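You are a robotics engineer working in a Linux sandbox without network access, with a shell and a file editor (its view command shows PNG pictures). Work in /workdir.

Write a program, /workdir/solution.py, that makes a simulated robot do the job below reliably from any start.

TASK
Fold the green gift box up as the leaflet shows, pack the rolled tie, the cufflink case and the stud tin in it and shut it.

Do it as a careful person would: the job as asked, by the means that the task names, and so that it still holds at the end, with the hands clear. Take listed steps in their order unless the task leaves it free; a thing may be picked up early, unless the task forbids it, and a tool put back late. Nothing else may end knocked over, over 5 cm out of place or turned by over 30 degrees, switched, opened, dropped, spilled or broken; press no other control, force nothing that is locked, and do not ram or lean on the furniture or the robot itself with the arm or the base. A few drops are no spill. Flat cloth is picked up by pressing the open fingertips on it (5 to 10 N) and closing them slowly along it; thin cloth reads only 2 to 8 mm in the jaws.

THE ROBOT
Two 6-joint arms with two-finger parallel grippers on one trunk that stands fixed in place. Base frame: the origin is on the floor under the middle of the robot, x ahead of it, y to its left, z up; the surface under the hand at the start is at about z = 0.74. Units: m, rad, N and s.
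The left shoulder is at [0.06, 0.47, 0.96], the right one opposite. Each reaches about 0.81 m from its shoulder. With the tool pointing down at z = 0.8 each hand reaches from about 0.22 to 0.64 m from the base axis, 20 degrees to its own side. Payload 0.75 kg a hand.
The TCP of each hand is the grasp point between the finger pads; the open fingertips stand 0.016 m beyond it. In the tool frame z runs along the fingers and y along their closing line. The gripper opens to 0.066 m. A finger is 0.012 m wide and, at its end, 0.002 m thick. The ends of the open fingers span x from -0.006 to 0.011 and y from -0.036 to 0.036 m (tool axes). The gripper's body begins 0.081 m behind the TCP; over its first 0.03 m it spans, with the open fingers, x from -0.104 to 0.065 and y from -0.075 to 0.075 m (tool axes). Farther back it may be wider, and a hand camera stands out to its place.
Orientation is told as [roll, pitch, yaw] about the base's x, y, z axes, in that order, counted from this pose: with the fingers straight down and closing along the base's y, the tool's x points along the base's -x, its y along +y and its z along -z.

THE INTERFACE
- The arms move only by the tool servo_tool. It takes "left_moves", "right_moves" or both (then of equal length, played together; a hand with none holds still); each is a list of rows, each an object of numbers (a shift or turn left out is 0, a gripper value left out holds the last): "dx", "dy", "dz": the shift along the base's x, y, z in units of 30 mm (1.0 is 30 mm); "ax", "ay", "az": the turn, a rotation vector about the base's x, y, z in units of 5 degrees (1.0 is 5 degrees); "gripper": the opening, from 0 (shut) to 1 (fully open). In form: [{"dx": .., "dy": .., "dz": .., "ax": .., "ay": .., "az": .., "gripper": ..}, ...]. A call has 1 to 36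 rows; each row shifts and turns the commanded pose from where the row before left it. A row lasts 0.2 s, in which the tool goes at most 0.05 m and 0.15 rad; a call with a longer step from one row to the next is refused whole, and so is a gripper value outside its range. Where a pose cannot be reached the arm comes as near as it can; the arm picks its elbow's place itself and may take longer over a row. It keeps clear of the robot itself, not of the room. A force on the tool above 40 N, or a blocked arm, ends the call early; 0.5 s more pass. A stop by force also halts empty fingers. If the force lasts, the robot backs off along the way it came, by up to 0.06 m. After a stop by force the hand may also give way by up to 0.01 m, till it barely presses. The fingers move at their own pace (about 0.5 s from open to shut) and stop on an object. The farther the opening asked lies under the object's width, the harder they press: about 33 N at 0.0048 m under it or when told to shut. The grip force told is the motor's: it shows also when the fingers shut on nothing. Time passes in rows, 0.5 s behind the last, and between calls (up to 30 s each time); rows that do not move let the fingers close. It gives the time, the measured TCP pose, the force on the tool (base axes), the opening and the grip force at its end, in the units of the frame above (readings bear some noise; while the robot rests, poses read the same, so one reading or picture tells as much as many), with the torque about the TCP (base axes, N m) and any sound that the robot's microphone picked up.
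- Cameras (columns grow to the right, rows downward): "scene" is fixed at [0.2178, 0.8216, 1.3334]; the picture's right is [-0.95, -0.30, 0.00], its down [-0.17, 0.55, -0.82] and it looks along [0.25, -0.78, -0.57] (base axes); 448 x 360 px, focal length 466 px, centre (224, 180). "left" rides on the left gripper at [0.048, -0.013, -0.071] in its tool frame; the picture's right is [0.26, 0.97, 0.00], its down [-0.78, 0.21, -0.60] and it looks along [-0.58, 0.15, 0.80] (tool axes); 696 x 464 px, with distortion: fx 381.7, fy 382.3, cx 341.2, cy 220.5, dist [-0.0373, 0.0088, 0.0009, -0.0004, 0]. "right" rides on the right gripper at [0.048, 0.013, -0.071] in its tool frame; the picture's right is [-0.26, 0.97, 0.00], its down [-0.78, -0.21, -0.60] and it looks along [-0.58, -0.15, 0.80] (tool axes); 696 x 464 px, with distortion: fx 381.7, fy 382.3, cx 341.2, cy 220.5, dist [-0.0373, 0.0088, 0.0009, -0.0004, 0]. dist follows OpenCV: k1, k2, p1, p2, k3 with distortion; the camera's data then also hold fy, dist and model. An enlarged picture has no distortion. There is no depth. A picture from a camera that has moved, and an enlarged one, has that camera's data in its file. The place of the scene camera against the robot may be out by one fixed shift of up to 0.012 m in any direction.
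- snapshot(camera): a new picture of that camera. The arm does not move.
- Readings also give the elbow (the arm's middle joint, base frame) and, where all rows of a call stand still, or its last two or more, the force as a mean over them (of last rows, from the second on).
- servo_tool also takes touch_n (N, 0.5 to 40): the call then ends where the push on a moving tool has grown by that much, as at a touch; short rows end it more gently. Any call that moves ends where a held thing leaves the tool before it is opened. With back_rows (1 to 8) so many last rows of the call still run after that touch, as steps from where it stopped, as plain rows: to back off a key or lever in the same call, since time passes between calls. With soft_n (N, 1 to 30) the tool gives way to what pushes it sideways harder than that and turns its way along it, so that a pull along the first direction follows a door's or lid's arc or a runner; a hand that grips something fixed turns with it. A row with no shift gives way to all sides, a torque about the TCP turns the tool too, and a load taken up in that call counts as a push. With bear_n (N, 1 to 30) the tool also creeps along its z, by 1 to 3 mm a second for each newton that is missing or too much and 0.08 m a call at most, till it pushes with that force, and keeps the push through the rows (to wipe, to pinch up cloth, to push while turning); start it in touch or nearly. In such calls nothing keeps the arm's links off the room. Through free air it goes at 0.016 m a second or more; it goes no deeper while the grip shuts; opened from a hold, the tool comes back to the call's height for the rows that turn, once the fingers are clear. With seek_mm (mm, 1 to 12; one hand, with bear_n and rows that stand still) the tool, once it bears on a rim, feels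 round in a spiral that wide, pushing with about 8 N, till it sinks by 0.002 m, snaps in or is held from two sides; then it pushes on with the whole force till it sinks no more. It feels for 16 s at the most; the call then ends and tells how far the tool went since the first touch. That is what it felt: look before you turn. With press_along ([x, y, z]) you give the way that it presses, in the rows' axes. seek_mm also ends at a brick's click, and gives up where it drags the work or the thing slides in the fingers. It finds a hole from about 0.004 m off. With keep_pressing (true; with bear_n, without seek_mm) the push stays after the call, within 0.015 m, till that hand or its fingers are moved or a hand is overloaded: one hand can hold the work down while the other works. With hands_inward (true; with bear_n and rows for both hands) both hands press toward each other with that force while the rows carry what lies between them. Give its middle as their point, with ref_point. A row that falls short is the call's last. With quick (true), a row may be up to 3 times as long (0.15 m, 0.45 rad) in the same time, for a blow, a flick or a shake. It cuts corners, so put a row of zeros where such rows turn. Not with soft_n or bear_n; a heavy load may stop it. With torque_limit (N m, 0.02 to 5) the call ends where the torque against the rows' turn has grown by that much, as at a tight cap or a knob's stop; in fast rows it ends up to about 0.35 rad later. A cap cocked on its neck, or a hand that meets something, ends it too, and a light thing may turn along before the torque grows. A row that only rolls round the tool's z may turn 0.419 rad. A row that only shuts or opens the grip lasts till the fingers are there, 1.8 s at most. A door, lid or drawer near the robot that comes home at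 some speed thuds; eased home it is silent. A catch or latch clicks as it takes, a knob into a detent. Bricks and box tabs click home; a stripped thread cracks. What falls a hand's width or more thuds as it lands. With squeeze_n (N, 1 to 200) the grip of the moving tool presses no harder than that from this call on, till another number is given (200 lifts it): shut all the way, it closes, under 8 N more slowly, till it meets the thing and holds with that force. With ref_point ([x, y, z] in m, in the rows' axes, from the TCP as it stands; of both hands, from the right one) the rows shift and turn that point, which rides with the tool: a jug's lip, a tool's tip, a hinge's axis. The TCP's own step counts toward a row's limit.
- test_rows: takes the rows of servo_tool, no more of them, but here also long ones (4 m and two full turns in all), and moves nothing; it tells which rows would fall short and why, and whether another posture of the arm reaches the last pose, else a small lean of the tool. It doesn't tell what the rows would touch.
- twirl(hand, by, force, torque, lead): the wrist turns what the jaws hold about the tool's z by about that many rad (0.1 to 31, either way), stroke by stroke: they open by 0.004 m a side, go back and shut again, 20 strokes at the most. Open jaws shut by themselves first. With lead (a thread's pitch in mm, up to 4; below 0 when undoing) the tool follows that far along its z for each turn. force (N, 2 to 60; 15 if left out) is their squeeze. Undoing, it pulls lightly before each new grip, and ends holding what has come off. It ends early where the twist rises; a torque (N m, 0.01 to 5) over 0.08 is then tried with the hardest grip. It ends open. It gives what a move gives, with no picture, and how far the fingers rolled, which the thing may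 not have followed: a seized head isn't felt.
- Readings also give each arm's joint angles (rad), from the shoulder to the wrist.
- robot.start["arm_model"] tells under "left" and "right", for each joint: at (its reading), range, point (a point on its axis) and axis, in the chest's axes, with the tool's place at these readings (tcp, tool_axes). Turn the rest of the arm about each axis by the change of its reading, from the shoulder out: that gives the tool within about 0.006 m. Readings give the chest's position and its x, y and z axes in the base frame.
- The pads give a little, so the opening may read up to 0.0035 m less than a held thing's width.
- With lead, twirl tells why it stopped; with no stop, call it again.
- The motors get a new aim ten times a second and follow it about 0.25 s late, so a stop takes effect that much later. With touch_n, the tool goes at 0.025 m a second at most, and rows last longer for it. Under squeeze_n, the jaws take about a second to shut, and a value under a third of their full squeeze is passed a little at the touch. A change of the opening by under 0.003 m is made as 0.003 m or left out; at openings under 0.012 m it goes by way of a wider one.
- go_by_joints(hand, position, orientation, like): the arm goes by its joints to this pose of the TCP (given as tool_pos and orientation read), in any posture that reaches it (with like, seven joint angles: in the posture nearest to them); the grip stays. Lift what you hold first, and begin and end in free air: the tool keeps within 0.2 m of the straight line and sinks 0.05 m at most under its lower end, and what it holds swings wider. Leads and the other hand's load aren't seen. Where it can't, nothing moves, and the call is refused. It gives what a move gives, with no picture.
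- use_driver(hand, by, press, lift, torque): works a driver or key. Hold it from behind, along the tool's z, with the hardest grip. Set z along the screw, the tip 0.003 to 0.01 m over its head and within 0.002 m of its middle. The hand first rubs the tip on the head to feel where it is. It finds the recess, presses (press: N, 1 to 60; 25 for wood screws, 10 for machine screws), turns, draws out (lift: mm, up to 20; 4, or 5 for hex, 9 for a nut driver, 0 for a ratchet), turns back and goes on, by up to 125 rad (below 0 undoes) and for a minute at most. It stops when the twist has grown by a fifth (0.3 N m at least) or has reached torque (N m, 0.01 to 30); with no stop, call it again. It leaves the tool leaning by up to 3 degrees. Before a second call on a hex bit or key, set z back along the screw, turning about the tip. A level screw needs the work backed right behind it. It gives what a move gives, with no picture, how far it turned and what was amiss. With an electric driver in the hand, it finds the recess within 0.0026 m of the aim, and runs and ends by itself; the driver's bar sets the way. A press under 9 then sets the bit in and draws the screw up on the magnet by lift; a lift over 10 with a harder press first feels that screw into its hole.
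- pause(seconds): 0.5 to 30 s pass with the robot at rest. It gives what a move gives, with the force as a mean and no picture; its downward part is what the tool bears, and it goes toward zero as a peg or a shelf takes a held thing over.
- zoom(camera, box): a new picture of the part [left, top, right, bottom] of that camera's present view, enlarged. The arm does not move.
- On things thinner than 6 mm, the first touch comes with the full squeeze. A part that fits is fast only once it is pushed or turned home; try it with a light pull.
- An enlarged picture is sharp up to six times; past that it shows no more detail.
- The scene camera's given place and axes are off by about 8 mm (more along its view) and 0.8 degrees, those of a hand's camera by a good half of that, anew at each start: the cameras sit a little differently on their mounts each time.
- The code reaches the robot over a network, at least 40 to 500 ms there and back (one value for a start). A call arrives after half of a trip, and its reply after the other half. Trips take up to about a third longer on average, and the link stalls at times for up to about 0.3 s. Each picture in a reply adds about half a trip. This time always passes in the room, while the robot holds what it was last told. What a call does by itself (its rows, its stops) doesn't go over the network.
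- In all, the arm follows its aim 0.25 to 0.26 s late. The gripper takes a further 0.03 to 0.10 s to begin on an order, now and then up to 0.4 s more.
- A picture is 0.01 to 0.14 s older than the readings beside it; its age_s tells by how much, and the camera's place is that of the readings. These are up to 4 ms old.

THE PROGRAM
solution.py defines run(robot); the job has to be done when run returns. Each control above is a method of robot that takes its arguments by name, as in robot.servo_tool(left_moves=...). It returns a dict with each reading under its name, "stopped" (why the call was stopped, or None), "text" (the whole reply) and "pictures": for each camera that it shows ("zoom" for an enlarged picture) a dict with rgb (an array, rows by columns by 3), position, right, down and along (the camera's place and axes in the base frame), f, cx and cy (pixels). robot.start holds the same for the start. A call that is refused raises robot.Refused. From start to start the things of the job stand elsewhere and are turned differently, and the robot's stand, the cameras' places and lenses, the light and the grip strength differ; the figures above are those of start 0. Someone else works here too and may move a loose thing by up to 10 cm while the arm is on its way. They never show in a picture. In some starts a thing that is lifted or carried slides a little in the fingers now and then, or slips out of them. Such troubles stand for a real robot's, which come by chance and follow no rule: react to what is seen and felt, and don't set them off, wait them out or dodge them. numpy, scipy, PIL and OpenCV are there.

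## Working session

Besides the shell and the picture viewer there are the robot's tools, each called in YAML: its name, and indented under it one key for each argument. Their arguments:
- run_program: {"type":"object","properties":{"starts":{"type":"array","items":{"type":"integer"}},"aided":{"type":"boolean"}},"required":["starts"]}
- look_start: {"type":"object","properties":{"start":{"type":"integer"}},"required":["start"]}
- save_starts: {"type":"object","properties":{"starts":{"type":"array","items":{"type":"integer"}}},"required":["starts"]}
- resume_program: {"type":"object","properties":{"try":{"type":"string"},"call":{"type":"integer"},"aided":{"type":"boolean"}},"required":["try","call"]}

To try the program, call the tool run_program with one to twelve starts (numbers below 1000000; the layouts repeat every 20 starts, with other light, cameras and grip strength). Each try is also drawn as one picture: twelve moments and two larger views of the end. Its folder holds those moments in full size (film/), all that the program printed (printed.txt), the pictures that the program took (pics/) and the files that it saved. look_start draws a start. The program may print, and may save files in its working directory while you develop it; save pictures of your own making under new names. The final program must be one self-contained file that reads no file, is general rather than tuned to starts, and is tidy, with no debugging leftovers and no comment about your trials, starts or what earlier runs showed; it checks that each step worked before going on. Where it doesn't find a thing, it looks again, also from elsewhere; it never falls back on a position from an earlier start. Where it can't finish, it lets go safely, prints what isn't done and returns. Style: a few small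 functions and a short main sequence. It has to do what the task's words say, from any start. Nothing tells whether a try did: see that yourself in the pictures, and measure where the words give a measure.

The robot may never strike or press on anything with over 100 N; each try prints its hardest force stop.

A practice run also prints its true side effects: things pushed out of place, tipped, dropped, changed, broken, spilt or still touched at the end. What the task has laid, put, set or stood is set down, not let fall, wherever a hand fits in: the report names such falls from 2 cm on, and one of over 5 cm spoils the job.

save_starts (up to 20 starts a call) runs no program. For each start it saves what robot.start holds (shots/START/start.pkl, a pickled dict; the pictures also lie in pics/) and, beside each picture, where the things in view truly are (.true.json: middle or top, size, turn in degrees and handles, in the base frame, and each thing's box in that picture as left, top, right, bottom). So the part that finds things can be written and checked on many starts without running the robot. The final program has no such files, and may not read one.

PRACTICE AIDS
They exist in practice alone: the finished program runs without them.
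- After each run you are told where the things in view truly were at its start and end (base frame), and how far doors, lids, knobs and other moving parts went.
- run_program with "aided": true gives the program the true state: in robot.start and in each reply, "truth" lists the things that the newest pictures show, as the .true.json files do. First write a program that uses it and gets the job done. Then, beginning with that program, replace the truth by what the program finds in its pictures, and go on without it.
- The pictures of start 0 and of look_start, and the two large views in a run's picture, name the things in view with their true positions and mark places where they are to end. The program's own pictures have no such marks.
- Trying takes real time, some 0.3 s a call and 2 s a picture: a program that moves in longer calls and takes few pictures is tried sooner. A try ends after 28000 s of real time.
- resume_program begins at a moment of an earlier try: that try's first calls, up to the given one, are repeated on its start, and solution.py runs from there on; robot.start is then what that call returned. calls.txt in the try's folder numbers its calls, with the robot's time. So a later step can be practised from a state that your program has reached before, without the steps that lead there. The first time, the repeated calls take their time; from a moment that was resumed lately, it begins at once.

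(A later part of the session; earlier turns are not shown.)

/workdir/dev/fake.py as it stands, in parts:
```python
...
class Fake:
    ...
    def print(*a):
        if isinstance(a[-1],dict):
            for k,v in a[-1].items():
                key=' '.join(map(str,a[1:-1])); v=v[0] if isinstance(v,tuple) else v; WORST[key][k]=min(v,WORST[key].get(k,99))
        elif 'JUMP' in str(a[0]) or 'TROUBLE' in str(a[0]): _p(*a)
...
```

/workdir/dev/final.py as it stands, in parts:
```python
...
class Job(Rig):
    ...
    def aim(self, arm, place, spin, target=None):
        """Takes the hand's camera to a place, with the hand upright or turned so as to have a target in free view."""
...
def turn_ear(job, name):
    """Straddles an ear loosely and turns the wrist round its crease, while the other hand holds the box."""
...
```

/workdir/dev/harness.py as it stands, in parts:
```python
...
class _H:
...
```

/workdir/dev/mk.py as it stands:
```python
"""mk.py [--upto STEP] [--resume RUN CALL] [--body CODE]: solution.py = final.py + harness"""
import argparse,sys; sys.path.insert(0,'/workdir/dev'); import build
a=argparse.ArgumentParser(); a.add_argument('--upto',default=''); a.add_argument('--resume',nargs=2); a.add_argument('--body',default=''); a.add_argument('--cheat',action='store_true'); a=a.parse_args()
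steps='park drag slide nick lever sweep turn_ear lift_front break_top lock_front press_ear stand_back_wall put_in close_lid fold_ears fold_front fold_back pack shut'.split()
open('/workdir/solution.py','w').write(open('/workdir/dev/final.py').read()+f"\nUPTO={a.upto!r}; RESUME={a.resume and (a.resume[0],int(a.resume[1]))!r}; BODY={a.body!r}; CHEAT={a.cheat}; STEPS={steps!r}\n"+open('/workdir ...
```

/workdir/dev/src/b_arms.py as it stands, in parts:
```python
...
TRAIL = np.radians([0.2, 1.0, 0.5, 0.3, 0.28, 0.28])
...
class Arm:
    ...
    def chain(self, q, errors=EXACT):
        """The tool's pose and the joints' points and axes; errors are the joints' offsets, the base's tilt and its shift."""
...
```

```bash
cd /workdir; python3 dev/brief.py 081
```

```text
## start45 par:tin !!tin60@46 
  set the stud tin aside: the jaws missed the stud tin
  par:tin par:tin par:tie par:case d nick(s+=6)@186 sweep(s+=81)@220 d lever(s-=10)@256 d sweep(s-=82)@304 turn(be-=79)@325 turn(fe-=77)@346 turn d(be+=75)@380 turn(fe+=81)@400 lift lever(F=5 T=0)@422(F=41 T=12)@443 break(F=22 T=42 I=1 s-=77 s+=80)@464 lock clickclick(F=89 T=87 I=92)@512 SEEN{fe+~77/90} press s(be+=95)@547 press s(be-=94)@582 lever(fl=10)@603 lever(w-=9)@624 s lever(w+=9)@657 SEEN{w+~1/9} stand lever(B=12 L=-1)@678(B=28 L=0)@703 sweep(w+=95 B=27)@746 s sweep(w-=91 B=27)@801 sweep(fl=56 B=27)@838 s put:tie(fl=56 B=27)@870 put:case(fl=56 B=27)@894 put:tin(fl=56 B=27)@918 close(B=88 L=94 fl=86)@960 
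  END t=2102 calls 960 wall 1956 cpu 108 
## start46 par:case par:tin par:tie d d nick(s+=4)@155 sweep(s+=79)@189 d lever(s-=12)@225 sweep(s-=81)@259 turn(be-=79)@280 turn(fe-=82)@301 turn d(be+=80)@336 turn(fe+=80)@356 lift lever(F=6 T=0)@378(F=44 T=1)@399 break(F=23 T=39 I=1 s-=78 s+=77)@420 lock clickclick(F=89 T=88 I=91)@468 SEEN{fe+~73/90} press s(be+=98)@503 press s(be-=94)@538 lever(fl=10)@559 lever(w-=12)@580 s lever(w+=8)@613 stand lever(B=10 L=-1)@634(B=28 L=0)@659 sweep(w+=95 B=27)@702 s sweep(w-=92 B=27)@757 sweep(fl=50 B=27)@794 s put:tie(fl=50 B=27)@826 put:case(fl=50 B=27)@850 put:tin(fl=50 B=27)@874 close(B=88 L=94 fl=86)@916 
  END t=1971 calls 916 wall 1892 cpu 103 
## start48 par:tie par:tin par:case d d d nick(s+=10)@175 sweep(s+=83)@209 d d lever(s-=11)@259 sweep(s-=83)@293 turn(be-=80)@314 turn(fe-=82)@335 turn d(be+=77)@370 turn(fe+=81)@390 lift lever(F=6 T=0)@412(F=43 T=7)@433 break(F=23 T=39 I=2 s-=79 s+=81)@454 lock clickclick(F=89 T=90 I=89)@504 SEEN{fe+~71/90} press s(be+=95)@539 press s(be-=96)@574 lever(fl=11)@595 lever(w-=9)@616 s lever(w+=9)@649 stand s lever(B=12 L=-2)@682(B=29 L=0)@707 sweep(w+=96 B=27)@750 s sweep(w-=93 B=28)@805 sweep(fl=57 B=28)@842 s put:tie(fl=57 B=26)@875 put:case(fl=57 B=26)@899 put:tin(fl=57 B=26)@923 close(B=88 L=95 fl=85)@965 
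  END t=2261 calls 965 wall 2095 cpu 102 
## start49 par:case par:tie par:tin d d d nick(s+=8)@168 sweep(s+=82)@202 d d d lever(s-=10)@266 sweep(s-=83)@300 turn d(be-=77)@335 turn(fe-=77)@356 turn d(be+=76)@391 turn(fe+=81)@411 lift d lever(F=6 T=0)@448 d(F=40 T=12)@484 break <495 right 5 the held thing left the tool>(F=22 T=40 I=1 s-=77 s+=80)@505 lock clickclick(F=89 T=88 I=91)@555 SEEN{fe+~75/90} press s(be+=95)@590 press s(be-=96)@625 lever(fl=11)@646 lever(w-=10)@667 s lever(w+=9)@700 stand lever(B=10 L=-1)@721(B=29 L=0)@746 sweep(w+=96 B=26)@789 s sweep(w-=92 B=27)@844 sweep(fl=59 B=28)@881 s put:tie(fl=59 B=27)@913 put:case(fl=59 B=27)@937 put:tin(fl=59 B=27)@961 close(B=88 L=94 fl=86)@1003 
  END t=2265 calls 1003 wall 2103 cpu 106 
## start50 par:tie par:case d d d nick(s+=6)@150 sweep(s+=80)@184 d lever(s-=12)@220 sweep(s-=82)@254 turn(be-=77)@275 turn(fe-=78)@296 turn d(be+=81)@330 turn(fe+=76)@350 lift lever(F=6 T=0)@372(F=43 T=2)@393 break <404 right 7 the held thing left the tool>(F=24 T=39 I=4 s-=77 s+=76)@414 lock clickclick(F=89 T=91 I=88)@464 SEEN{fe-~-26/90 fe+~76/90} press s(be+=96)@499 press s(be-=94)@534 lever(fl=11)@555 lever(w-=12)@576 s lever(w+=9)@609 stand lever(B=11 L=-1)@630(B=28 L=0)@655 sweep(w+=95 B=27)@698 s sweep(w-=92 B=27)@753 s sweep(fl=57 B=27)@802 s put:tie(fl=57 B=27)@834 put:case(fl=57 B=27)@858 put:tin(fl=57 B=27)@882 close(B=88 L=94 fl=86)@924 
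  END t=1973 calls 924 wall 1896 cpu 104 
## start52 par:case par:tie par:tin d d d d d d nick <197 left 11  at 40 N >(s+=6)@213 nick <221 right right hand out of reach, approached as far as the arm can: row 5 (row 5: the arm would meet the robot's body; short by 0.004 m and 0.0 rad)> <223 left 4  at 40 N >(s+=6)@239 nick(s+=14)@266 d sweep(s+=82)@315 d d d lever(s-=11)@379 sweep(s-=82)@413 turn d(be-=79)@448 turn(fe-=81)@469 turn d(be+=76)@504 turn(fe+=81)@524 lift lever(F=6 T=0)@546(F=44 T=1)@567 break(F=24 T=39 I=1 s-=78 s+=80)@588 lock clickclick(F=89 T=90 I=89)@638 press s(be+=95)@673 press s(be-=95)@708 lever(fl=8)@729 lever(w-=12)@750 s lever(w+=10)@784 stand lever(B=11 L=0)@805(B=30 L=0)@830 sweep(w+=95 B=25)@873 s sweep(w-=92 B=25)@928 sweep(fl=57 B=26)@966 s put:tie !!tie52@985 
  pack the rolled tie: the jaws missed the rolled tie
 (fl=57 B=26)@1002 put:tie(fl=57 B=26)@1026 put:case(fl=57 B=26)@1050 put:tin(fl=57 B=26)@1074 close(B=88 L=95 fl=85)@1116 
  END t=2481 calls 1116 wall 2253 cpu 112 
## start53 par:case par:tin par:tie d nick <127 left 13  at 40 N >(s+=6)@143 nick <157 left 14  at 40 N >(s+=12)@173 d sweep(s+=84)@221 d lever(s-=13)@257 sweep(s-=83)@291 turn(be-=80)@312 turn(fe-=79)@333 turn d(be+=81)@367 turn(fe+=81)@387 lift lever(F=6 T=0)@409(F=42 T=11)@430 break <441 right 7 the held thing left the tool>(F=24 T=41 I=1 s-=77 s+=81)@451 lock clickclick(F=89 T=90 I=89)@501 press s(be+=97)@536 press s(be-=96)@571 lever(fl=9)@592 lever(w-=7)@613 s lever(w+=8)@646 stand s lever(B=11 L=-1)@679(B=28 L=0)@704 sweep(w+=95 B=27)@747 s sweep(w-=93 B=28)@802 sweep(fl=56 B=27)@839 s put:tie(fl=56 B=26)@871 put:case(fl=56 B=26)@895 put:tin(fl=56 B=26)@919 close(B=87 L=94 fl=86)@961 
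  END t=2214 calls 961 wall 2060 cpu 102 
## start54 par:tin <49 right 6 the held thing left the tool> 
  set the stud tin aside: stopped in row 6 (right hand): the held thing left the tool; the commanded pose is now the measured one
  par:tin <75 right 6 the held thing left the tool> 
  set the stud tin aside: stopped in row 6 (right hand): the held thing left the tool; the commanded pose is now the measured one
  par:tin !!tin67@98 
  set the stud tin aside: the jaws missed the stud tin
  par:tin par:case d d d nick(s+=6)@230 nick <244 left 14  at 40 N >(s+=11)@260 d sweep(s+=82)@308 d d lever(s-=12)@358 sweep(s-=84)@392 SEEN{be-~-51/-34} turn d SEEN{be-~-51/-34}(be-=82)@427 turn(fe-=81)@448 turn d(be+=78)@482 turn(fe+=81)@502 lift lever(F=5 T=0)@524(F=41 T=16)@545 break <556 right 7 the held thing left the tool>(F=21 T=40 I=5 s-=79 s+=80)@566 lock clickclick(F=89 T=91 I=88)@616 SEEN{fe-~-27/90 fe+~75/90} press s(be+=97)@651 press s(be-=98)@686 lever(fl=9)@707 lever(w-=10)@728 s lever(w+=10)@761 stand lever(B=12 L=-2)@782(B=29 L=0)@807 sweep(w+=97 B=27)@850 s sweep(w-=94 B=28)@905 sweep(fl=57 B=28)@942 s put:tie(fl=57 B=28)@974 put:case(fl=57 B=28)@998 put:tin(fl=57 B=28)@1022 close(B=88 L=95 fl=85)@1064 
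  END t=2652 calls 1064 wall 2330 cpu 109 
## start55 par:tin !!tin59@46 
  set the stud tin aside: the jaws missed the stud tin
  par:tin par:case par:tie d nick(s+=4)@167 sweep(s+=79)@201 d lever(s-=11)@237 d sweep(s-=80)@286 SEEN{be-~-51/-28} turn(be-=78)@307 turn(fe-=81)@328 turn d(be+=78)@362 turn(fe+=78)@382 lift lever(F=5 T=0)@404(F=41 T=8)@425 break(F=23 T=38 I=1 s-=77 s+=76)@446 lock <479 right 1  at 40 N >(F=90 T=80 I=99)@495 lock clickclick(F=89 T=91 I=88)@520 SEEN{fe+~75/90} press s(be+=94)@555 press s(be-=95)@590 lever(fl=12)@611 lever(w-=11)@632 s lever(w+=9)@665 stand lever(B=11 L=-1)@686(B=28 L=0)@711 sweep(w+=94 B=27)@754 s sweep(w-=91 B=27)@809 sweep(fl=59 B=27)@846 s put:tie(fl=59 B=27)@878 put:case(fl=59 B=27)@902 put:tin(fl=59 B=27)@926 close(B=88 L=94 fl=85)@968 
  END t=2054 calls 968 wall 1930 cpu 122 
## start56 par:case <49 right 8 the held thing left the tool> 
  set the cufflink case aside: stopped in row 8 (right hand): the held thing left the tool; the commanded pose is now the measured o
  par:case par:tin d d d d d d nick(s+=6)@218 sweep(s+=81)@252 d lever(s-=11)@288 sweep(s-=83)@322 turn(be-=81)@343 turn(fe-=78)@364 turn d(be+=76)@398 turn(fe+=82)@418 lift lever(F=4 T=0)@440(F=44 T=6)@461 break(F=25 T=38 I=3 s-=77 s+=79)@482 lock clickclick(F=89 T=90 I=89)@532 press s(be+=96)@567 press s(be-=96)@602 lever(fl=11)@623 lever(w-=11)@644 s lever(w+=9)@677 stand lever(B=10 L=-1)@698(B=28 L=0)@723 sweep(w+=96 B=27)@766 s sweep(w-=92 B=27)@821 sweep(fl=56 B=28)@858 s put:tie(fl=56 B=27)@891 put:case(fl=56 B=27)@915 put:tin(fl=56 B=27)@939 close(B=88 L=94 fl=86)@981 
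  END t=2250 calls 981 wall 2058 cpu 105 
## start57 par:tie par:case par:tin d d nick(s+=9)@154 sweep(s+=81)@188 d lever(s-=13)@224 sweep(s-=85)@258 turn(be-=81)@279 turn <296 right right hand out of reach, approached as far as the arm can: row 10 (row 10: the arm is stretched; short by 0.01 m and 0.052 rad)> 
  turn the front ear- in: the arm fell short
 (fe-=81)@310 turn d(be+=81)@344 turn(fe+=77)@364 lift lever(F=6 T=0)@386(F=44 T=1)@407 break(F=19 T=46 I=2 s-=80 s+=77)@428 lock clickclick(F=89 T=91 I=88)@478 SEEN{fe+~77/90} press s(be+=97)@513 press s(be-=98)@548 lever(fl=11)@569 lever <579 right 8 the held thing left the tool> 
  loosen the wing- crease: stopped in row 8 (right hand): the held thing left the tool; the commanded pose is now the measured one
 (w-=0)@595 lever(w-=10)@616 s lever(w+=10)@649 stand lever(B=11 L=-2)@670 POSE[4, -1, 1]@695(B=30 L=0)@695 sweep POSE[3, -1, 1]@739(w+=97 B=28)@739 s POSE[3, -1, 0]@751 s POSE[3, -2, 1]@763 sweep POSE[3, -1, 0]@806(w-=93 B=28)@806 sweep POSE[3, -2, 0]@843(fl=54 B=29)@843 s s put:tie(fl=54 B=29)@888 put:case(fl=54 B=29)@912 put:tin(fl=54 B=29)@936 close(B=88 L=95 fl=85)@978 
  END t=2539 calls 978 wall 2284 cpu 103 
## start58 par:tin d nick(s+=4)@104 sweep(s+=81)@138 d lever(s-=13)@174 sweep(s-=81)@208 turn(be-=78)@229 turn(fe-=78)@250 turn d(be+=79)@284 turn(fe+=81)@304 lift lever(F=6 T=0)@326(F=43 T=5)@347 break(F=24 T=38 I=5 s-=76 s+=79)@368 lock clickclick(F=89 T=89 I=90)@418 press s(be+=96)@453 press s(be-=94)@488 lever(fl=10)@509 lever(w-=13)@530 s lever(w+=9)@563 stand lever(B=11 L=-1)@584(B=28 L=0)@609 sweep(w+=95 B=25)@652 s sweep(w-=91 B=26)@707 sweep(fl=56 B=27)@744 s put:tie(fl=56 B=27)@777 put:case(fl=56 B=27)@802 put:tin(fl=56 B=27)@826 close(B=88 L=93 fl=86)@868 
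  END t=1859 calls 868 wall 1785 cpu 96 
```

```bash
cd /workdir; for p in "52 186 198" "53 117 128" "53 147 158" "54 234 245" "55 474 481"; do set -- $p; echo == $1; awk -v a=$2 -v b=$3 '$1+0>=a && $1+0<=b' runs/081_start$1/fine.txt | cut -c1-130; done
```

```text
== 52
   186 l [149.1  65.6   9.6] [83.4 65.5 15.5] w 66.0 F [ 3.5 -3.9  3.7] | [322.  44.  -3.] 
   187 r [-55.1  34.5 110.3] [-55.1  34.5 110.3] w 0.0 F [2.2 3.6 4.4] | [322.  44.  -3.] 
   188 r [-50.8  33.8  15.6] [-50.8  33.8  15.6] w 0.0 F [-4.  -8.8  5.3] | [322.  44.  -3.] 
   189 r [-49.4  31.7   6.8] [-49.4  31.7   6.8] w 0.0 F [ -5.1 -12.6  14.1] | [323.  47.  -3.] 
   190 r [-49.3  32.2   6.8] [-49.3  32.2   6.8] w 0.0 F [ 2.3  8.3 20.9] | [323.  46.  -3.] 
   191 r [-49.4  32.    6.9] [-49.4  32.    6.9] w 0.0 F [ 4.1 12.1 29.4] | [323.  46.  -3.] 
   192 r [-49.6  32.    6.8] [-49.6  32.    6.8] w 0.0 F [ 5.3  8.8 25.9] | [323.  46.  -3.] 
   193 l [147.3  59.7   0.7] [83.4 59.3  6.8] w 64.2 F [-21.1  21.4  21.3] | [322.  46.  -3.] 
   194 l [144.2  58.9   0.5] [78.5 57.7  6.1] w 66.0 F [22.9 -7.7  5.7] | [322.  46.  -3.] 
   195 l [143.7  59.2   3. ] [78.7 58.7  3.5] w 65.0 F [26.5 -6.5 11.4] | [322.  46.  -3.] s+=3
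   196 l [143.3  59.3   3.5] [78.4 58.7  3.5] w 64.9 F [26.7 -8.3  9.7] | [322.  46.  -3.] s+=3
   197 l [134.9  59.6  19.9] [84.6 59.3  6.3] w 52.1 F [-6.8  8.7  1.1] | [319.  46.  -3.] s+=6
   198 l [141.8  59.9  21.8] [78.  59.5  4.6] w 66.0 F [ 0.4 -1.7  0.6] | [319.  46.  -3.] s+=6
== 53
   117 r [-52.2  27.9 110.7] [-53.1  27.9 110.7] w 0.9 F [2.  2.  3.9] | [330.  69.   0.] 
   118 r [-51.2  34.3  16.8] [-52.1  34.3  16.8] w 0.9 F [ -4.6 -10.8   4.2] | [330.  69.   0.] 
   119 r [-51.9  34.6   7.3] [-52.8  34.6   7.3] w 0.9 F [-4.8 -9.6 12.5] | [330.  70.   0.] 
   120 r [-51.8  34.4   7.1] [-52.7  34.4   7.1] w 0.9 F [ 4.9 11.1 17.5] | [330.  70.   0.] 
   121 r [-51.8  35.1   7. ] [-52.7  35.1   7. ] w 0.9 F [ 6.4 14.  27.4] | [330.  69.   0.] 
   122 r [-51.9  35.1   7.1] [-52.8  35.1   7.1] w 0.9 F [ 2.6  9.1 23.7] | [330.  69.   0.] 
   123 l [145.   58.6  -0.2] [80.7 57.3  6. ] w 64.6 F [-13.7  13.5  16.7] | [330.  69.   0.] 
   124 l [142.2  59.1   0.3] [76.4 58.1  6.1] w 66.1 F [ 25.1 -11.3   2.4] | [330.  69.   0.] 
   125 l [143.1  57.8   2.8] [78.9 57.9  3.1] w 64.2 F [27.2 -9.3  8.8] | [328.  69.   1.] s+=3
   126 l [142.8  58.    3. ] [78.7 58.1  3.1] w 64.1 F [23.1 -4.3  8.2] | [328.  69.   1.] s+=3
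   127 l [129.4  58.5  20.3] [91.  58.6  7.8] w 40.4 F [-6.3  7.2  1.4] | [326.  70.   1.] s+=6
   128 l [137.8  59.4  23. ] [84.2 59.2  5.4] w 56.4 F [ 2.2 -2.8  0.1] | [326.  70.   1.] s+=6
== 53
   147 r [-46.   30.4 110.7] [-59.2  30.3 110.8] w 13.2 F [ 0.7 -0.4  3.2] | [326.  69.   1.] s+=6
   148 r [-53.7  34.9  15.5] [-53.7  34.9  15.5] w 0.0 F [ -5.3 -11.6   4.7] | [326.  69.   1.] s+=6
   149 r [-53.6  34.9   7.2] [-53.6  34.9   7.2] w 0.0 F [ -6.6 -14.7  13.1] | [326.  71.   1.] s+=6
   150 r [-53.7  34.5   7. ] [-53.7  34.5   7. ] w 0.0 F [ 6.1 13.4 18.1] | [326.  71.   1.] s+=6
   151 r [-53.7  34.4   7.1] [-53.7  34.4   7.1] w 0.0 F [ 5.8 14.1 28.7] | [326.  71.   1.] s+=6
   152 r [-53.8  34.3   7.2] [-53.8  34.3   7.2] w 0.0 F [ 5.  13.8 22.8] | [326.  71.   1.] s+=6
   153 l [145.1  59.7   0. ] [80.5 57.9  6.1] w 64.9 F [-11.3  12.5  16.3] | [326.  71.   1.] s+=6
   154 l [141.8  60.5   0.2] [76.1 58.6  6.3] w 66.0 F [22.5 -8.9  4.3] | [326.  70.   1.] s+=6
   155 l [142.3  58.8   3. ] [77.2 58.4  3.2] w 65.1 F [24.9 -8.1  9.9] | [325.  70.   2.] s+=9
   156 l [141.9  58.8   2.9] [77.  58.4  3.2] w 64.9 F [18.8 -0.5  9.7] | [325.  70.   2.] s+=9
   157 l [137.3  58.9  22.4] [99.1 59.2  5.8] w 41.6 F [-0.8  2.5  2.1] | [316.  70.   3.] s+=32
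   158 l [146.   59.2  27. ] [93.1 59.6  4. ] w 57.7 F [-0.7  3.2 -0.1] | [316.  70.   3.] s+=12
== 54
   234 r [-51.4  33.  113.6] [-63.5  32.9 113.7] w 12.2 F [2.1 3.7 4.4] | [326.  55.   0.] s+=6
   235 r [-52.7  37.5  15.1] [-53.   37.6  15.1] w 0.3 F [ -5.4 -11.5   5.9] | [326.  55.   0.] s+=6
   236 r [-52.5  37.6   7.7] [-52.8  37.6   7.7] w 0.3 F [ -6.  -14.   14.1] | [326.  56.   0.] s+=6
   237 r [-52.2  36.7   7.6] [-52.5  36.7   7.6] w 0.3 F [ 5.  11.9 20. ] | [326.  56.   0.] s+=6
   238 r [-52.1  36.4   7.5] [-52.4  36.4   7.5] w 0.3 F [ 6.8 13.8 28.9] | [326.  56.   0.] s+=6
   239 r [-52.3  36.4   7.5] [-52.6  36.4   7.5] w 0.3 F [-0.2  2.6 22. ] | [326.  56.   0.] s+=6
   240 l [143.   61.9   0. ] [79.  61.5  6.4] w 64.3 F [-3.1  1.1 21.4] | [326.  56.   0.] s+=6
   241 l [141.4  61.9   0.4] [75.6 60.7  6.2] w 66.0 F [18.6 -5.   7.2] | [326.  56.   0.] s+=6
   242 l [140.4  62.    3.3] [75.8 61.4  3.2] w 64.6 F [25.1 -7.9 11.1] | [326.  56.   0.] s+=9
   243 l [141.   62.3   3.5] [76.4 61.6  3.3] w 64.6 F [24.2 -7.5 10.2] | [325.  56.   0.] s+=9
   244 l [134.2  62.9  19.3] [96.4 63.2  5. ] w 40.4 F [-5.1  5.3  0.1] | [316.  57.   1.] s+=11
   245 l [146.5  62.8  23.9] [94.  62.9  4. ] w 56.1 F [-2.3  2.1  1.9] | [314.  57.   1.] s+=11
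== 55
   474 r [  3.6 -75.6  10.8] [  3.6 -66.9  10.7] w 8.7 F [ -9.2 -11.7   6.4] | [338.   0.   0.] s-=89 s+=89 fe-=90 fe+=90 be-=78 b
   475 r [  3.7 -75.6  10.8] [  3.6 -66.7  10.6] w 8.9 F [-8.  -9.7  6.6] | [338.   0.   0.] s-=89 s+=89 fe-=90 fe+=90 be-=78 be+=
   476 r [  3.8 -75.8  10.7] [  3.7 -66.5  10.5] w 9.3 F [-6.9 -7.   5.4] | [338.   0.   0.] s-=89 s+=89 fe-=90 fe+=90 be-=78 be+=
   477 r [  3.4 -76.2   1.4] [  3.3 -66.9   1.4] w 9.3 F [-2.  -1.5 20.4] | [338.   0.   0.] s-=89 s+=89 fe-=90 fe+=90 be-=78 be+=
   478 r [  3.4 -75.6   3. ] [  3.4 -66.3   2.9] w 9.3 F [-4.  -5.3 -6.2] | [338.   0.   0.] s-=89 s+=89 fe-=90 fe+=90 be-=78 be+=
   479 r [  5.  -85.2   4.4] [  4.8 -55.    4.1] w 30.2 F [-1.9 -2.2  0.2] | [338.   0.   0.] s-=89 s+=89 fe-=90 fe+=90 be-=78 be+
   480 l [ 3.  69.   9.3] [ 3.  69.   9.3] w 0.0 F [ 2.6 -1.2  0.4] | [338.   0.   0.] s-=89 s+=89 fe-=90 fe+=90 be-=78 be+=78 F=9
   481 l [  4.4  68.9 111.9] [  4.4  68.9 111.9] w 0.0 F [-1.   1.4 -5.1] | [338.   0.   0.] s-=89 s+=89 fe-=90 fe+=90 be-=78 be+=
```

```bash
cd /workdir; for p in "57 288 300" "57 574 584" "54 44 52" "54 72 77" "56 44 52"; do set -- $p; echo == $1; awk -v a=$2 -v b=$3 '$1+0>=a && $1+0<=b' runs/081_start$1/fine.txt | cut -c1-150; done; sed -n 3,24p runs/081_start54/out.txt | cut -c1-150
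```

```text
== 57
   288 l [ -1.  186.7   6.1] [ -1.  186.7   6.1] w 0.0 F [ 6.3 -7.7 15.5] | [384.  40.   4.] s-=79 s+=81 fe-=-34 fe+=-19 be-=81 be+=-19 F=-2 I=1 w-=1
   289 r [-105.3 -107.9   29.5] [ -71.  -107.3   29.5] w 34.3 F [ -7.6 -10.2   1.3] | [384.  40.   4.] s-=80 s+=81 fe-=-13 fe+=-19 be-=81 be+=-19 I=1 
   290 r [-73.1 -41.8  28.3] [-77.6 -40.1  28.4] w 4.8 F [0.9 1.8 2.9] | [384.  40.   4.] s-=86 s+=81 fe-=152 fe+=-19 be-=81 be+=-19 I=1 B=-1 L=1 w-=1
   291 r [-39.  -71.5  77.7] [-35.1 -47.9  76.6] w 23.9 F [ 0.2 -0.5 -6.1] | [383.  41.   4.] s-=81 s+=81 fe-=82 fe+=-19 be-=81 be+=-19 I=1 B=-1 L=1 w
   292 r [ -2.2 -16.6 176.9] [  1.3   6.7 180.6] w 23.9 F [ -9.8 -13.1  -4. ] | [383.  41.   4.] s-=81 s+=81 fe-=81 fe+=-19 be-=81 be+=-19 I=1 B=-1 L=
   293 l [ -2.1 187.2   7.1] [ -2.1 187.2   7.1] w 0.0 F [ 0.7 -0.  -6.7] | [383.  40.   4.] s-=81 s+=81 fe-=81 fe+=-19 be-=81 be+=-19 I=1 B=-1 w-=1
   294 l [ -1.  188.8 112.4] [ -1.  188.8 112.4] w 0.0 F [ 0.1 -1.6 -7.5] | [383.  40.   4.] s-=81 s+=81 fe-=81 fe+=-19 be-=81 be+=-19 I=1 B=-1 w-=1
   295 l [ 37.4 219.2 301. ] [101.5 203.3 301. ] w 66.0 F [-9.4  8.  -5. ] | [383.  40.   4.] s-=81 s+=81 fe-=81 fe+=-19 be-=81 be+=-19 I=1 B=-1 w-=1
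   296 r [  4.2 -47.8 244.6] [-22.5  11.3 253.5] w 65.5 F [7.9 9.4 0.1] | [383.  40.   4.] s-=81 s+=81 fe-=81 fe+=-19 be-=81 be+=-19 I=1 B=-1 w-=1 rig
   297 l [ 37.7 219.1 301.3] [101.8 203.  301.4] w 66.0 F [-6.2  4.3 -2.4] | [383.  40.   4.] s-=81 s+=81 fe-=81 fe+=-19 be-=81 be+=-19 I=1 B=-1 w-=1
   298 l [-58.9 334.4 264.6] [-54.4 400.3 266.2] w 66.0 F [ 7.6 -4.2  2.4] | [383.  40.   4.] s-=81 s+=81 fe-=81 fe+=-19 be-=81 be+=-19 I=1 B=-1 w-=1
   299 r [  3.7 -48.9 244.2] [-23.   10.2 253.1] w 65.5 F [7.5 9.3 1. ] | [383.  40.   4.] s-=81 s+=81 fe-=81 fe+=-19 be-=81 be+=-19 I=1 B=-1 w-=1
   300 r [-115.2 -471.3  291. ] [-111.5 -406.   292.6] w 65.5 F [9.3 2.4 4.1] | [383.  40.   4.] s-=81 s+=81 fe-=81 fe+=-19 be-=81 be+=-19 I=1 B=-1 w-
== 57
   574 l [-92.8 203.2  15. ] [-92.8 203.2  15. ] w 0.0 F [ 1.3 -0.9  3.7] | [370. -82.  -4.] s-=90 s+=91 fe-=90 fe+=90 be-=97 be+=96 F=89 T=90 I=89 w-
   575 l [-89.7 196.1   6.6] [-89.7 196.1   6.6] w 0.0 F [-8.7  9.9 14.2] | [370. -82.  -4.] s-=90 s+=91 fe-=90 fe+=90 be-=97 be+=96 F=89 T=90 I=89 fl
   576 l [-89.2 195.5   6.2] [-89.2 195.5   6.2] w 0.0 F [ 6.4 -7.8 13.4] | [369. -81.  -4.] s-=90 s+=91 fe-=90 fe+=90 be-=97 be+=96 F=89 T=90 I=89 fl
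   577 l [-89.5 195.3   6.2] [-89.5 195.3   6.2] w 0.0 F [ 7.5 -4.9 25. ] | [369. -81.  -4.] s-=90 s+=91 fe-=90 fe+=90 be-=97 be+=96 F=89 T=90 I=89 fl
   578 l [-89.4 195.5   6.3] [-89.4 195.5   6.3] w 0.0 F [ 3.5 -4.5 18.8] | [369. -81.  -4.] s-=90 s+=91 fe-=90 fe+=90 be-=97 be+=96 F=89 T=90 I=89 fl
   579 r [88.8 58.1 72.3] [88.8 58.1 72.3] w 0.0 F [-0.8 -2.3 -0.2] | [370. -81.  -4.] s-=90 s+=91 fe-=90 fe+=90 be-=97 be+=96 F=89 T=90 I=89 fl=11
   580 r [88.8 58.1 72.3] [88.8 58.1 72.3] w 0.0 F [-1.3 -1.7 -0.1] | [370. -81.  -4.] s-=90 s+=91 fe-=90 fe+=90 be-=97 be+=96 F=89 T=90 I=89 fl=11
   581 r [ 87.5  58.2 107.4] [ 87.5  58.2 107.4] w 0.0 F [ 0.8  1.5 -6.4] | [370. -81.  -4.] s-=90 s+=91 fe-=90 fe+=90 be-=97 be+=96 F=89 T=90 I=89 fl
   582 r [ -43.9 -317.   281.4] [ -43.9 -317.   281.4] w 0.0 F [8.4 3.9 2. ] | [370. -81.  -4.] s-=90 s+=91 fe-=90 fe+=90 be-=97 be+=96 F=89 T=90 I=89
   583 l [-89.7 195.2   7. ] [-89.7 195.2   7. ] w 0.0 F [-0.4  0.7 -0.4] | [370. -81.  -4.] s-=90 s+=91 fe-=90 fe+=90 be-=97 be+=96 F=89 T=90 I=89 fl
   584 l [-89.9 194.8 112.6] [-89.9 194.8 112.6] w 0.0 F [-0.2 -1.  -6.3] | [370. -81.  -4.] s-=90 s+=91 fe-=90 fe+=90 be-=97 be+=96 F=89 T=90 I=89 fl
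== 54
   44 l [-67.6 182.8 266.8] [-54.5 247.4 266.2] w 66.0 F [ 2.7  0.1 -5.2] | [406. 202.  12.] 
   45 r [  76.4 -282.8  111.7] [  40.5 -227.4  112. ] w 66.0 F [-19.3 -12.7  -0.7] | [406. 202.  12.] 
   46 r [  78.1 -282.1   52.5] [  41.5 -227.2   52.5] w 66.0 F [4.2 2.8 3.8] | [406. 202.  12.] 
   47 r [  88.4 -276.5    9.1] [  53.1 -220.8    9.1] w 66.0 F [-22.7 -13.4   3.3] | [406. 202.  12.] 
   48 r [  82.7 -267.     9.5] [  58.8 -229.2    9.5] w 44.7 F [-4.4 -2.1  4.4] | [406. 202.  12.] 
   49 r [  64.8 -289.1   39.2] [  53.1 -268.1   39.2] w 24.1 F [-11.6  -6.6   0.6] | [406. 202.  12.] 
   50 r [  75.4 -245.6   23.6] [  75.4 -245.6   23.6] w 0.0 F [-19.6 -13.   14.6] | [406. 202.  12.] 
   51 l [-67.  182.  269.6] [-53.8 246.6 268.9] w 66.0 F [-1.   0.3 -0.1] | [406. 202.  12.] 
   52 l [-70.3 184.8 261.3] [-56.2 249.3 261.6] w 66.0 F [0.6 0.1 3.6] | [406. 202.  12.] 
== 54
   72 r [  72.5 -278.9   55.5] [  37.2 -223.7   56. ] w 65.5 F [5.  2.9 5.1] | [406. 202.  12.] 
   73 r [  85.5 -275.5    5.2] [  49.7 -220.6    4.7] w 65.5 F [-22.5 -14.2   3.4] | [406. 202.  12.] 
   74 r [  81.7 -266.5    4.3] [  57.1 -228.9    3.8] w 44.9 F [-8.5 -5.7  4.2] | [406. 202.  12.] 
   75 r [  62.9 -265.8   42.2] [  48.4 -242.7   42.3] w 27.3 F [-4.2 -2.2 -0.8] | [406. 202.  12.] 
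   76 r [  71.1 -238.4   23.6] [  71.  -238.2   23.6] w 0.3 F [-21.7 -13.3  11.9] | [406. 202.  12.] 
   77 l [-75.8 176.6 264.6] [-60.3 240.8 264.1] w 66.0 F [-0.4  0.2  1.3] | [406. 202.  12.] 
== 56
   44 l [ -0.1 324.7 260.9] [ 27.9 384.4 260.7] w 65.9 F [-2.9  1.7  1.4] | [436.  73.  25.] 
   45 r [ -29.5 -394.2  111. ] [  19.8 -350.5  109.4] w 65.9 F [-19.2   1.2  -0.6] | [436.  73.  25.] 
   46 r [ -29.6 -396.9   57. ] [  20.3 -353.8   56.9] w 65.9 F [ 3.3 -0.1  4. ] | [436.  73.  25.] 
   47 r [ -29.8 -392.8    5.5] [  19.7 -349.3    5.9] w 65.9 F [ 3.1 -0.6  3.2] | [436.  73.  25.] 
   48 r [ -21.5 -385.1    3.9] [  11.5 -356.2    4.1] w 43.9 F [-1.6 -0.6  5.6] | [436.  73.  25.] 
   49 r [ -52.4 -366.5   45.6] [ -39.9 -354.3   45.6] w 17.5 F [ 1.6 -0.5 -0.5] | [436.  73.  25.] 
   50 r [   2.3 -375.5   25.5] [   2.3 -375.5   25.5] w 0.0 F [-17.5   2.5  17.3] | [436.  73.  25.] 
   51 l [  0.2 325.1 259.8] [ 28.1 384.9 259.6] w 65.9 F [-1.1  0.1  0.8] | [436.  73.  25.] 
   52 l [  1.  323.9 263.1] [ 28.9 383.6 263.3] w 65.9 F [ 2.7 -1.  -5.5] | [436.  73.  25.] 
park stud tin t=87
    spot stud tin [43] [528.7 -25.6] 0 err [3.7 3.4]  z 0.751 tilt 0
  !! stud tin moved 6 to [0.519, -0.026, 0.751] call 49 hand 0.06 away
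  .. call 49 right stopped in row 6 (right hand): the held thing left the tool; the commanded pose is now the
set the stud tin aside: stopped in row 6 (right hand): the held thing left the tool; the commanded pose is now the measured one
  !! stud tin moved 11 to [0.518, -0.025, 0.751] call 54 hand 0.09 away
    look 0.89 [65] err [1.3 2.7 0. ] | [406. 202.  12.]  | 
park stud tin t=145
    spot stud tin [69] [521.7 -21.8] 0 err [3.7 3.2]  z 0.751 tilt 0
  !! stud tin moved 5 to [0.518, -0.027, 0.751] call 75 hand 0.05 away
  .. call 75 right stopped in row 6 (right hand): the held thing left the tool; the commanded pose is now the
set the stud tin aside: stopped in row 6 (right hand): the held thing left the tool; the commanded pose is now the measured one
  !! stud tin moved 13 to [0.518, -0.027, 0.751] call 80 hand 0.09 away
    look 0.89 [91] err [1.1 2.5 0.1] | [406. 202.  12.]  | 
park stud tin t=203
    spot stud tin [95] [522. -24.] 0 err [4. 3.]  z 0.751 tilt 0
  !! stud tin moved 67 to [0.463, -0.065, 0.751] call 98 hand 0.08 away
set the stud tin aside: the jaws missed the stud tin
    look 0.89 [115] err [1.3 2.7 0.1] | [406. 202.  12.]  | 
park stud tin t=259
    spot stud tin [122] [466.9 -61.9] 0 err [3.9 3.1]  z 0.751 tilt 0
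    spot stud tin [136] [ 552.5 -290.7] 0 err [5.5 2.3]  z 0.751 tilt 0
```

```bash
cd /workdir; sed -n 279,297p runs/081_start57/calls.txt; awk '$1+0>=280 && $1+0<=288' runs/081_start57/fine.txt | cut -c1-150; echo; awk '$1+0>=353 && $1+0<=361' runs/081_start56/fine.txt | cut -c1-110;  sed -n 353,361p runs/081_start56/calls.txt; grep -n "stretched" -B6 runs/077_start46/fine.txt | cut -c1-120 | head -12
```

```text
279 696.5 s snapshot
280 707.5 s servo_tool
281 709.3 s servo_tool
282 711.7 s servo_tool
283 715.7 s servo_tool
284 718.1 s servo_tool
285 720.6 s servo_tool
286 722.4 s servo_tool
287 724.1 s servo_tool
288 725.4 s servo_tool
289 727.4 s servo_tool
290 735.6 s servo_tool
291 740.1 s servo_tool
292 743.0 s servo_tool
293 745.1 s servo_tool
294 748.2 s servo_tool
295 752.0 s servo_tool
296 755.0 s servo_tool
297 756.8 s servo_tool
   280 r [-128.3 -114.9  125.7] [-69.3 -97.3 124.2] w 61.6 F [1.9 1.7 4.2] | [385.  40.   4.] s-=79 s+=81 fe-=-35 fe+=-19 be-=81 be+=-19 F=-2 I=1 w-=1
   281 r [-136.  -110.5  107. ] [ -74.4 -109.3  105.7] w 61.6 F [1.  1.1 4.3] | [385.  40.   4.] s-=79 s+=81 fe-=-35 fe+=-19 be-=81 be+=-19 F=-2 I=1 w
   282 r [-133.2 -112.4   30.8] [ -71.6 -111.8   30.9] w 61.6 F [1.6 2.4 3.6] | [385.  40.   4.] s-=79 s+=81 fe-=-35 fe+=-19 be-=81 be+=-19 F=-2 I=1 w
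   283 l [ -5.1 191.5 118.6] [ -5.1 191.5 118.6] w 0.0 F [ 8.4 -6.4 -3.8] | [385.  40.   4.] s-=79 s+=81 fe-=-35 fe+=-19 be-=81 be+=-19 F=-2 I=1 w-=1
   284 l [ -1.7 186.6  15. ] [ -1.7 186.6  15. ] w 0.0 F [-5.5  3.7  5. ] | [385.  40.   4.] s-=79 s+=81 fe-=-35 fe+=-19 be-=81 be+=-19 F=-2 I=1 w-=1
   285 l [ -1.2 186.8   6.5] [ -1.2 186.8   6.5] w 0.0 F [-5.9  4.  11.9] | [385.  39.   4.] s-=79 s+=81 fe-=-35 fe+=-19 be-=81 be+=-19 F=-2 I=1 w-=1
   286 l [ -1.1 186.6   6. ] [ -1.1 186.6   6. ] w 0.0 F [ 8.9 -7.2 19.8] | [385.  39.   4.] s-=79 s+=81 fe-=-35 fe+=-19 be-=81 be+=-19 F=-2 I=1 w-=1
   287 l [ -1.2 186.6   5.9] [ -1.2 186.6   5.9] w 0.0 F [ 10.8 -10.1  25.5] | [385.  39.   4.] s-=79 s+=81 fe-=-35 fe+=-19 be-=81 be+=-19 F=-2 I=1 w-
   288 l [ -1.  186.7   6.1] [ -1.  186.7   6.1] w 0.0 F [ 6.3 -7.7 15.5] | [384.  40.   4.] s-=79 s+=81 fe-=-34 fe+=-19 be-=81 be+=-19 F=-2 I=1 w-=1

   353 r [-117.5 -110.6   32. ] [ -74.7 -110.7   32.1] w 42.8 F [-7.2 -9.2  2.4] | [387.  38.   6.] s-=81 s+=8
   354 r [-78.3 -48.1  27.9] [-83.4 -46.   28. ] w 5.5 F [ 6.4  7.5 -4.1] | [386.  39.   6.] s-=82 s+=81 fe-=1
   355 r [-47.6 -82.   57.6] [-43.5 -60.2  56.7] w 22.2 F [-0.2 -0.3 -5.9] | [386.  39.   6.] s-=80 s+=81 fe-=
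   356 r [-26.2 -55.3 144.1] [-22.  -33.5 144.7] w 22.2 F [-1.  -0.4 -5.6] | [386.  39.   6.] s-=80 s+=81 fe-=
   357 l [ -0.8 179.1   8. ] [ -0.6 179.1   8. ] w 0.2 F [ 1.8 -1.  -5.9] | [387.  38.   6.] s-=80 s+=81 fe-=7
   358 l [ -1.9 182.4 114.3] [ -1.7 182.4 114.3] w 0.2 F [-0.7 -1.1 -7.9] | [387.  38.   6.] s-=80 s+=81 fe-=7
   359 l [ 40.5 209.4 301.2] [103.9 191.2 300.7] w 65.9 F [-10.9   7.8  -5.3] | [387.  38.   6.] s-=80 s+=81 f
   360 r [ -43.1 -126.   300.6] [-102.1  -96.8  304. ] w 65.9 F [ 2.6  2.7 -3.7] | [387.  38.   6.] s-=80 s+=8
   361 l [ 41.1 209.3 302.3] [104.5 191.  301.8] w 65.9 F [-7.4  5.5 -4.9] | [387.  38.   6.] s-=80 s+=81 fe-=
353 762.7 s servo_tool
354 770.1 s servo_tool
355 774.1 s servo_tool
356 776.3 s servo_tool
357 778.0 s servo_tool
358 780.6 s servo_tool
359 784.2 s servo_tool
360 789.0 s servo_tool
361 789.9 s servo_tool
296-   302 r [-74.2 -43.2  27.1] [-78.8 -41.4  27.3] w 5.0 F [4.2 5.8 4.5] | [393.  48.   5.] s-=84 s+=80 fe-=154 fe+=-2
297-   303 r [-43.4 -73.9  75.2] [-39.  -49.1  74.1] w 25.2 F [ 0.3  1.5 -5.6] | [393.  48.   5.] s-=77 s+=80 fe-=79 fe+
298-   304 r [ -6.7 -23.8 180.5] [ -2.7   0.8 184.4] w 25.2 F [-11.6 -15.9  -3.5] | [393.  48.   5.] s-=77 s+=80 fe-=79 
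299-   305 l [ -0.5 184.8   7.4] [ -0.5 184.8   7.4] w 0.0 F [ 3.6 -1.6 -4.9] | [393.  48.   5.] s-=77 s+=80 fe-=79 fe+=
300-   306 l [ -4.8 186.7 112.8] [ -4.8 186.7 112.8] w 0.0 F [-0.9  0.6 -7.8] | [393.  48.   5.] s-=77 s+=80 fe-=79 fe+=
301-   307 l [ 31.3 216.1 300.2] [ 94.7 198.4 299.6] w 65.9 F [-10.1   8.7  -6.3] | [393.  48.   5.] s-=77 s+=80 fe-=79 
302:   308 r [ -1.6 -57.2 257.6] [-24.    4.  267.4] w 65.9 F [-4.3 -5.  -0.2] | [393.  48.   5.] s-=77 s+=80 fe-=79 fe+
303:  .. call 308 right  right hand out of reach, approached as far as the arm can: row 9 (row 9: the arm is stretched; 
```

```bash
cd /workdir; cat > /tmp/body.py <<'EOF'
_p=Job.play
def play(job,arm,joints,grips,loads=None,**k):
    a0=arm.aim.copy(); _p(job,arm,joints,grips,loads,**k)
    if arm.side=='right':
        D=np.degrees; a1=joints[-1]+(0 if loads is None else loads[-1])+TRAIL*arm.sense
        print(_H.calls,'goal',D(joints[-1]),'q-goal',D(arm.q-joints[-1]),'sense',arm.sense,'resync',D(arm.aim-a1),'cart',arm.chain(arm.aim)[1]-arm.chain(a1)[1],'miss',arm.chain(arm.q)[1]-arm.chain(joints[-1])[1])
Job.play=play
turn_ear(job,'front ear-')
EOF
python3 dev/mk.py --resume 081_start57 279 --body "$(cat /tmp/body.py)"
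```

```text
(no output)
```

resume_program:
  try: "081_start57"
  call: 279
  aided: true

```text
start 57: the program ran to its end; ended at 758 s after 21 calls; force stops 0; side effects: none; picture: runs/082_start57/film.png
truly, at the start (base frame, m): green gift box middle [0.424, 0.057, 0.741], turned -27.0 degrees; rolled tie middle [0.582, -0.137, 0.757], turned 149.0 degrees; green gift box inside top [0.424, 0.058, 0.743], turned -27.0 degrees; cufflink case middle [0.634, -0.302, 0.753], turned -48.0 degrees; stud tin middle [0.429, -0.207, 0.751], turned -61.0 degrees; green gift box left side middle [0.321, 0.11, 0.741], turned to 0.0 degrees (shut 90.0, open 0.0); green gift box left front ear middle [0.272, 0.015, 0.741], turned to -0.0 degrees (shut 90.0, open 0.0); green gift box front wall middle [0.375, -0.037, 0.741], turned to -0.0 degrees (shut 90.0, open 0.0); green gift box left back ear middle [0.37, 0.204, 0.741], turned to 0.0 degrees (shut 90.0, open 0.0); green gift box wall top middle [0.362, -0.061, 0.741], turned to -0.0 degrees (shut 90.0, open 0.0); green gift box back wall middle [0.472, 0.151, 0.741], turned to -0.0 degrees (shut 90.0, open 0.0); green gift box inner wall middle [0.35, -0.085, 0.741], turned to 0.0 degrees (shut 90.0, open 0.0); green gift box right side middle [0.526, 0.003, 0.741], turned to 0.0 degrees (shut 90.0, open 0.0); green gift box right front ear middle [0.477, -0.092, 0.741], turned to -0.0 degrees (shut 90.0, open 0.0); green gift box right back ear middle [0.575, 0.097, 0.741], turned to 0.0 degrees (shut 90.0, open 0.0); green gift box left lid wing middle [0.427, 0.291, 0.741], turned to 0.0 degrees (shut 90.0, open 0.0)
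truly, at the end (base frame, m): green gift box middle [0.383, 0.041, 0.742], turned 4.0 degrees; rolled tie middle [0.508, -0.3, 0.757], turned 110.0 degrees; green gift box inside top [0.383, 0.043, 0.743], turned 4.0 degrees; cufflink case middle [0.428, -0.294, 0.753], turned 2.0 degrees; stud tin middle [0.32, -0.296, 0.751], turned -106.0 degrees; green gift box left front ear middle [0.323, -0.046, 0.77], turned to 81.5 degrees (shut 90.0, open 0.0); green gift box left side middle [0.288, 0.034, 0.766], turned to 81.0 degrees (shut 90.0, open 0.0); green gift box wall top middle [0.393, -0.092, 0.742], turned to 0.4 degrees (shut 90.0, open 0.0); green gift box front wall middle [0.391, -0.065, 0.742], turned to 0.5 degrees (shut 90.0, open 0.0); green gift box inner wall middle [0.395, -0.119, 0.743], turned to 1.0 degrees (shut 90.0, open 0.0); green gift box right back ear middle [0.479, 0.152, 0.764], turned to -19.0 degrees (shut 90.0, open 0.0); green gift box right front ear middle [0.496, -0.057, 0.764], turned to -19.0 degrees (shut 90.0, open 0.0); green gift box right lid wing middle [0.473, 0.258, 0.742], turned to 0.1 degrees (shut 90.0, open 0.0); green gift box left back ear middle [0.309, 0.118, 0.77], turned to 81.3 degrees (shut 90.0, open 0.0); green gift box lid middle [0.368, 0.247, 0.741], turned to 0.6 degrees (shut 90.0, open 0.0); green gift box right side middle [0.478, 0.048, 0.766], turned to 80.9 degrees (shut 90.0, open 0.0)
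truly, parts that move: green gift box left side turns from 90 (shut) to 0 (open) degrees: 0 at the start, 0 to 155 on the way, 81 at the end; green gift box left front ear turns from 90 (shut) to 0 (open) degrees: -0 at the start, -55.5 to 152.5 on the way, 81.5 at the end; green gift box front wall turns from 90 (shut) to 0 (open) degrees: -0 at the start, -1.9 to 3.9 on the way, 0.5 at the end; green gift box left back ear turns from 90 (shut) to 0 (open) degrees: 0 at the start, -55.4 to 155.8 on the way, 81.3 at the end; green gift box wall top turns from 90 (shut) to 0 (open) degrees: -0 at the start, -0.3 to 0.4 on the way, 0.4 at the end; green gift box back wall turns from 90 (shut) to 0 (open) degrees: -0 at the start, -1 to 9.8 on the way, -0.8 at the end; green gift box inner wall turns from 90 (shut) to 0 (open) degrees: 0 at the start, 0 to 1.1 on the way, 1 at the end; green gift box right side turns from 90 (shut) to 0 (open) degrees: 0 at the start, 0 to 148.6 on the way, 80.9 at the end
```

```bash
cd /workdir; cat runs/082_start57/out.txt | cut -c1-260
```

```text
turn_ear front ear- t=696
281 goal [ 59.5  27.   88.7  -2.8  67.8 143.1] q-goal [ 0.2  1.6 -0.9  0.2  1.3 -0.1] sense [ 1.  1.  1.  1. -1.  1.] resync [ 0.2  1.6 -0.9  0.2  1.3 -0.1] cart [-2.7 -0.5 -7.6] miss [-2.6 -0.3 -7.6]
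282 goal [ 59.6  35.3  92.3  -2.7  55.8 143.1] q-goal [-0.1 -0.4  0.7 -0.3 -0.2  0.4] sense [-1.  1.  1. -1. -1.  1.] resync [ 0.  -0.4  0.7 -0.3 -0.2  0.4] cart [-0.6 -2.7  0.5] miss [ 0.2 -3.2  0.4]
289 goal [ 58.2  36.5  89.9  -2.7  57.  141.7] q-goal [ 0.   0.3 -0.2  0.5 -0.2 -0.4] sense [-1.  1. -1.  1.  1. -1.] resync [ 0.   0.3 -0.2  0.5 -0.2 -0.4] cart [-0.6  1.7 -1.3] miss [-0.6  1.7 -1.3]
290 goal [ 61.5  47.8  67.9  -2.8  67.8 -12.9] q-goal [-0.4  2.1 -3.4  0.9  4.3 -1. ] sense [ 1.  1.  1. -1.  1. -1.] resync [-0.4  2.1  0.   0.   4.3 -1. ] cart [ -7.1 -21.1 -16.6] miss [-0.1 -2.3 -3.2]
291 goal [56.9 40.8 74.2 -2.7 68.5 60.5] q-goal [ 2.1  3.6 -8.8 -5.1  5.5  4. ] sense [-1. -1. -1. -1.  1.  1.] resync [ 2.1  3.6  0.  -5.1  5.5  4. ] cart [-14.6 -22.  -27.3] miss [10.4 19.2 10.9]
292 goal [59.  41.7 62.7 -7.7 79.4 64. ] q-goal [ -0.    3.1 -14.3   0.5   1.3  -0.5] sense [-1. -1. -1.  1.  1. -1.] resync [  0.    0.  -14.3   0.5   1.3  -0.5] cart [25.6 45.5 77.3] miss [26.1 45.8 44.9]
296 goal [ 55.7  25.3  54.3  -2.8 103.8 -15.7] q-goal [ 0.7  1.   5.7 -1.7 -4.6  0.6] sense [-1. -1.  1.  1.  1. -1.] resync [ 0.7  1.   5.7 -1.7 -4.6  0.6] cart [  1.6   0.9 -37.2] miss [  1.4   0.7 -37.3]
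299 goal [ 56.3  26.4  60.   -4.5  99.3 -15.1] q-goal [-0.  -0.2  0.3  0.1  0.1 -0. ] sense [-1. -1.  1.  1.  1. -1.] resync [0. 0. 0. 0. 0. 0.] cart [0. 0. 0.] miss [-0.8 -1.3 -0.2]
    look 0.93 [300] err [1.5 6.6 1.5] | [383.  41.   4.] s-=81 s+=81 fe-=82 fe+=-19 be-=81 be+=-19 I=1 B=-1 w-=1 | 
END t=757 calls 300 wall 59 from 10:05:10 cpu 4 [383.  41.   4.] s-=81 s+=81 fe-=82 fe+=-19 be-=81 be+=-19 I=1 B=-1 w-=1 [('rolled tie', [0.508, -0.3, 0.757]), ('cufflink case', [0.428, -0.294, 0.753]), ('stud tin', [0.32, -0.296, 0.751])]
```

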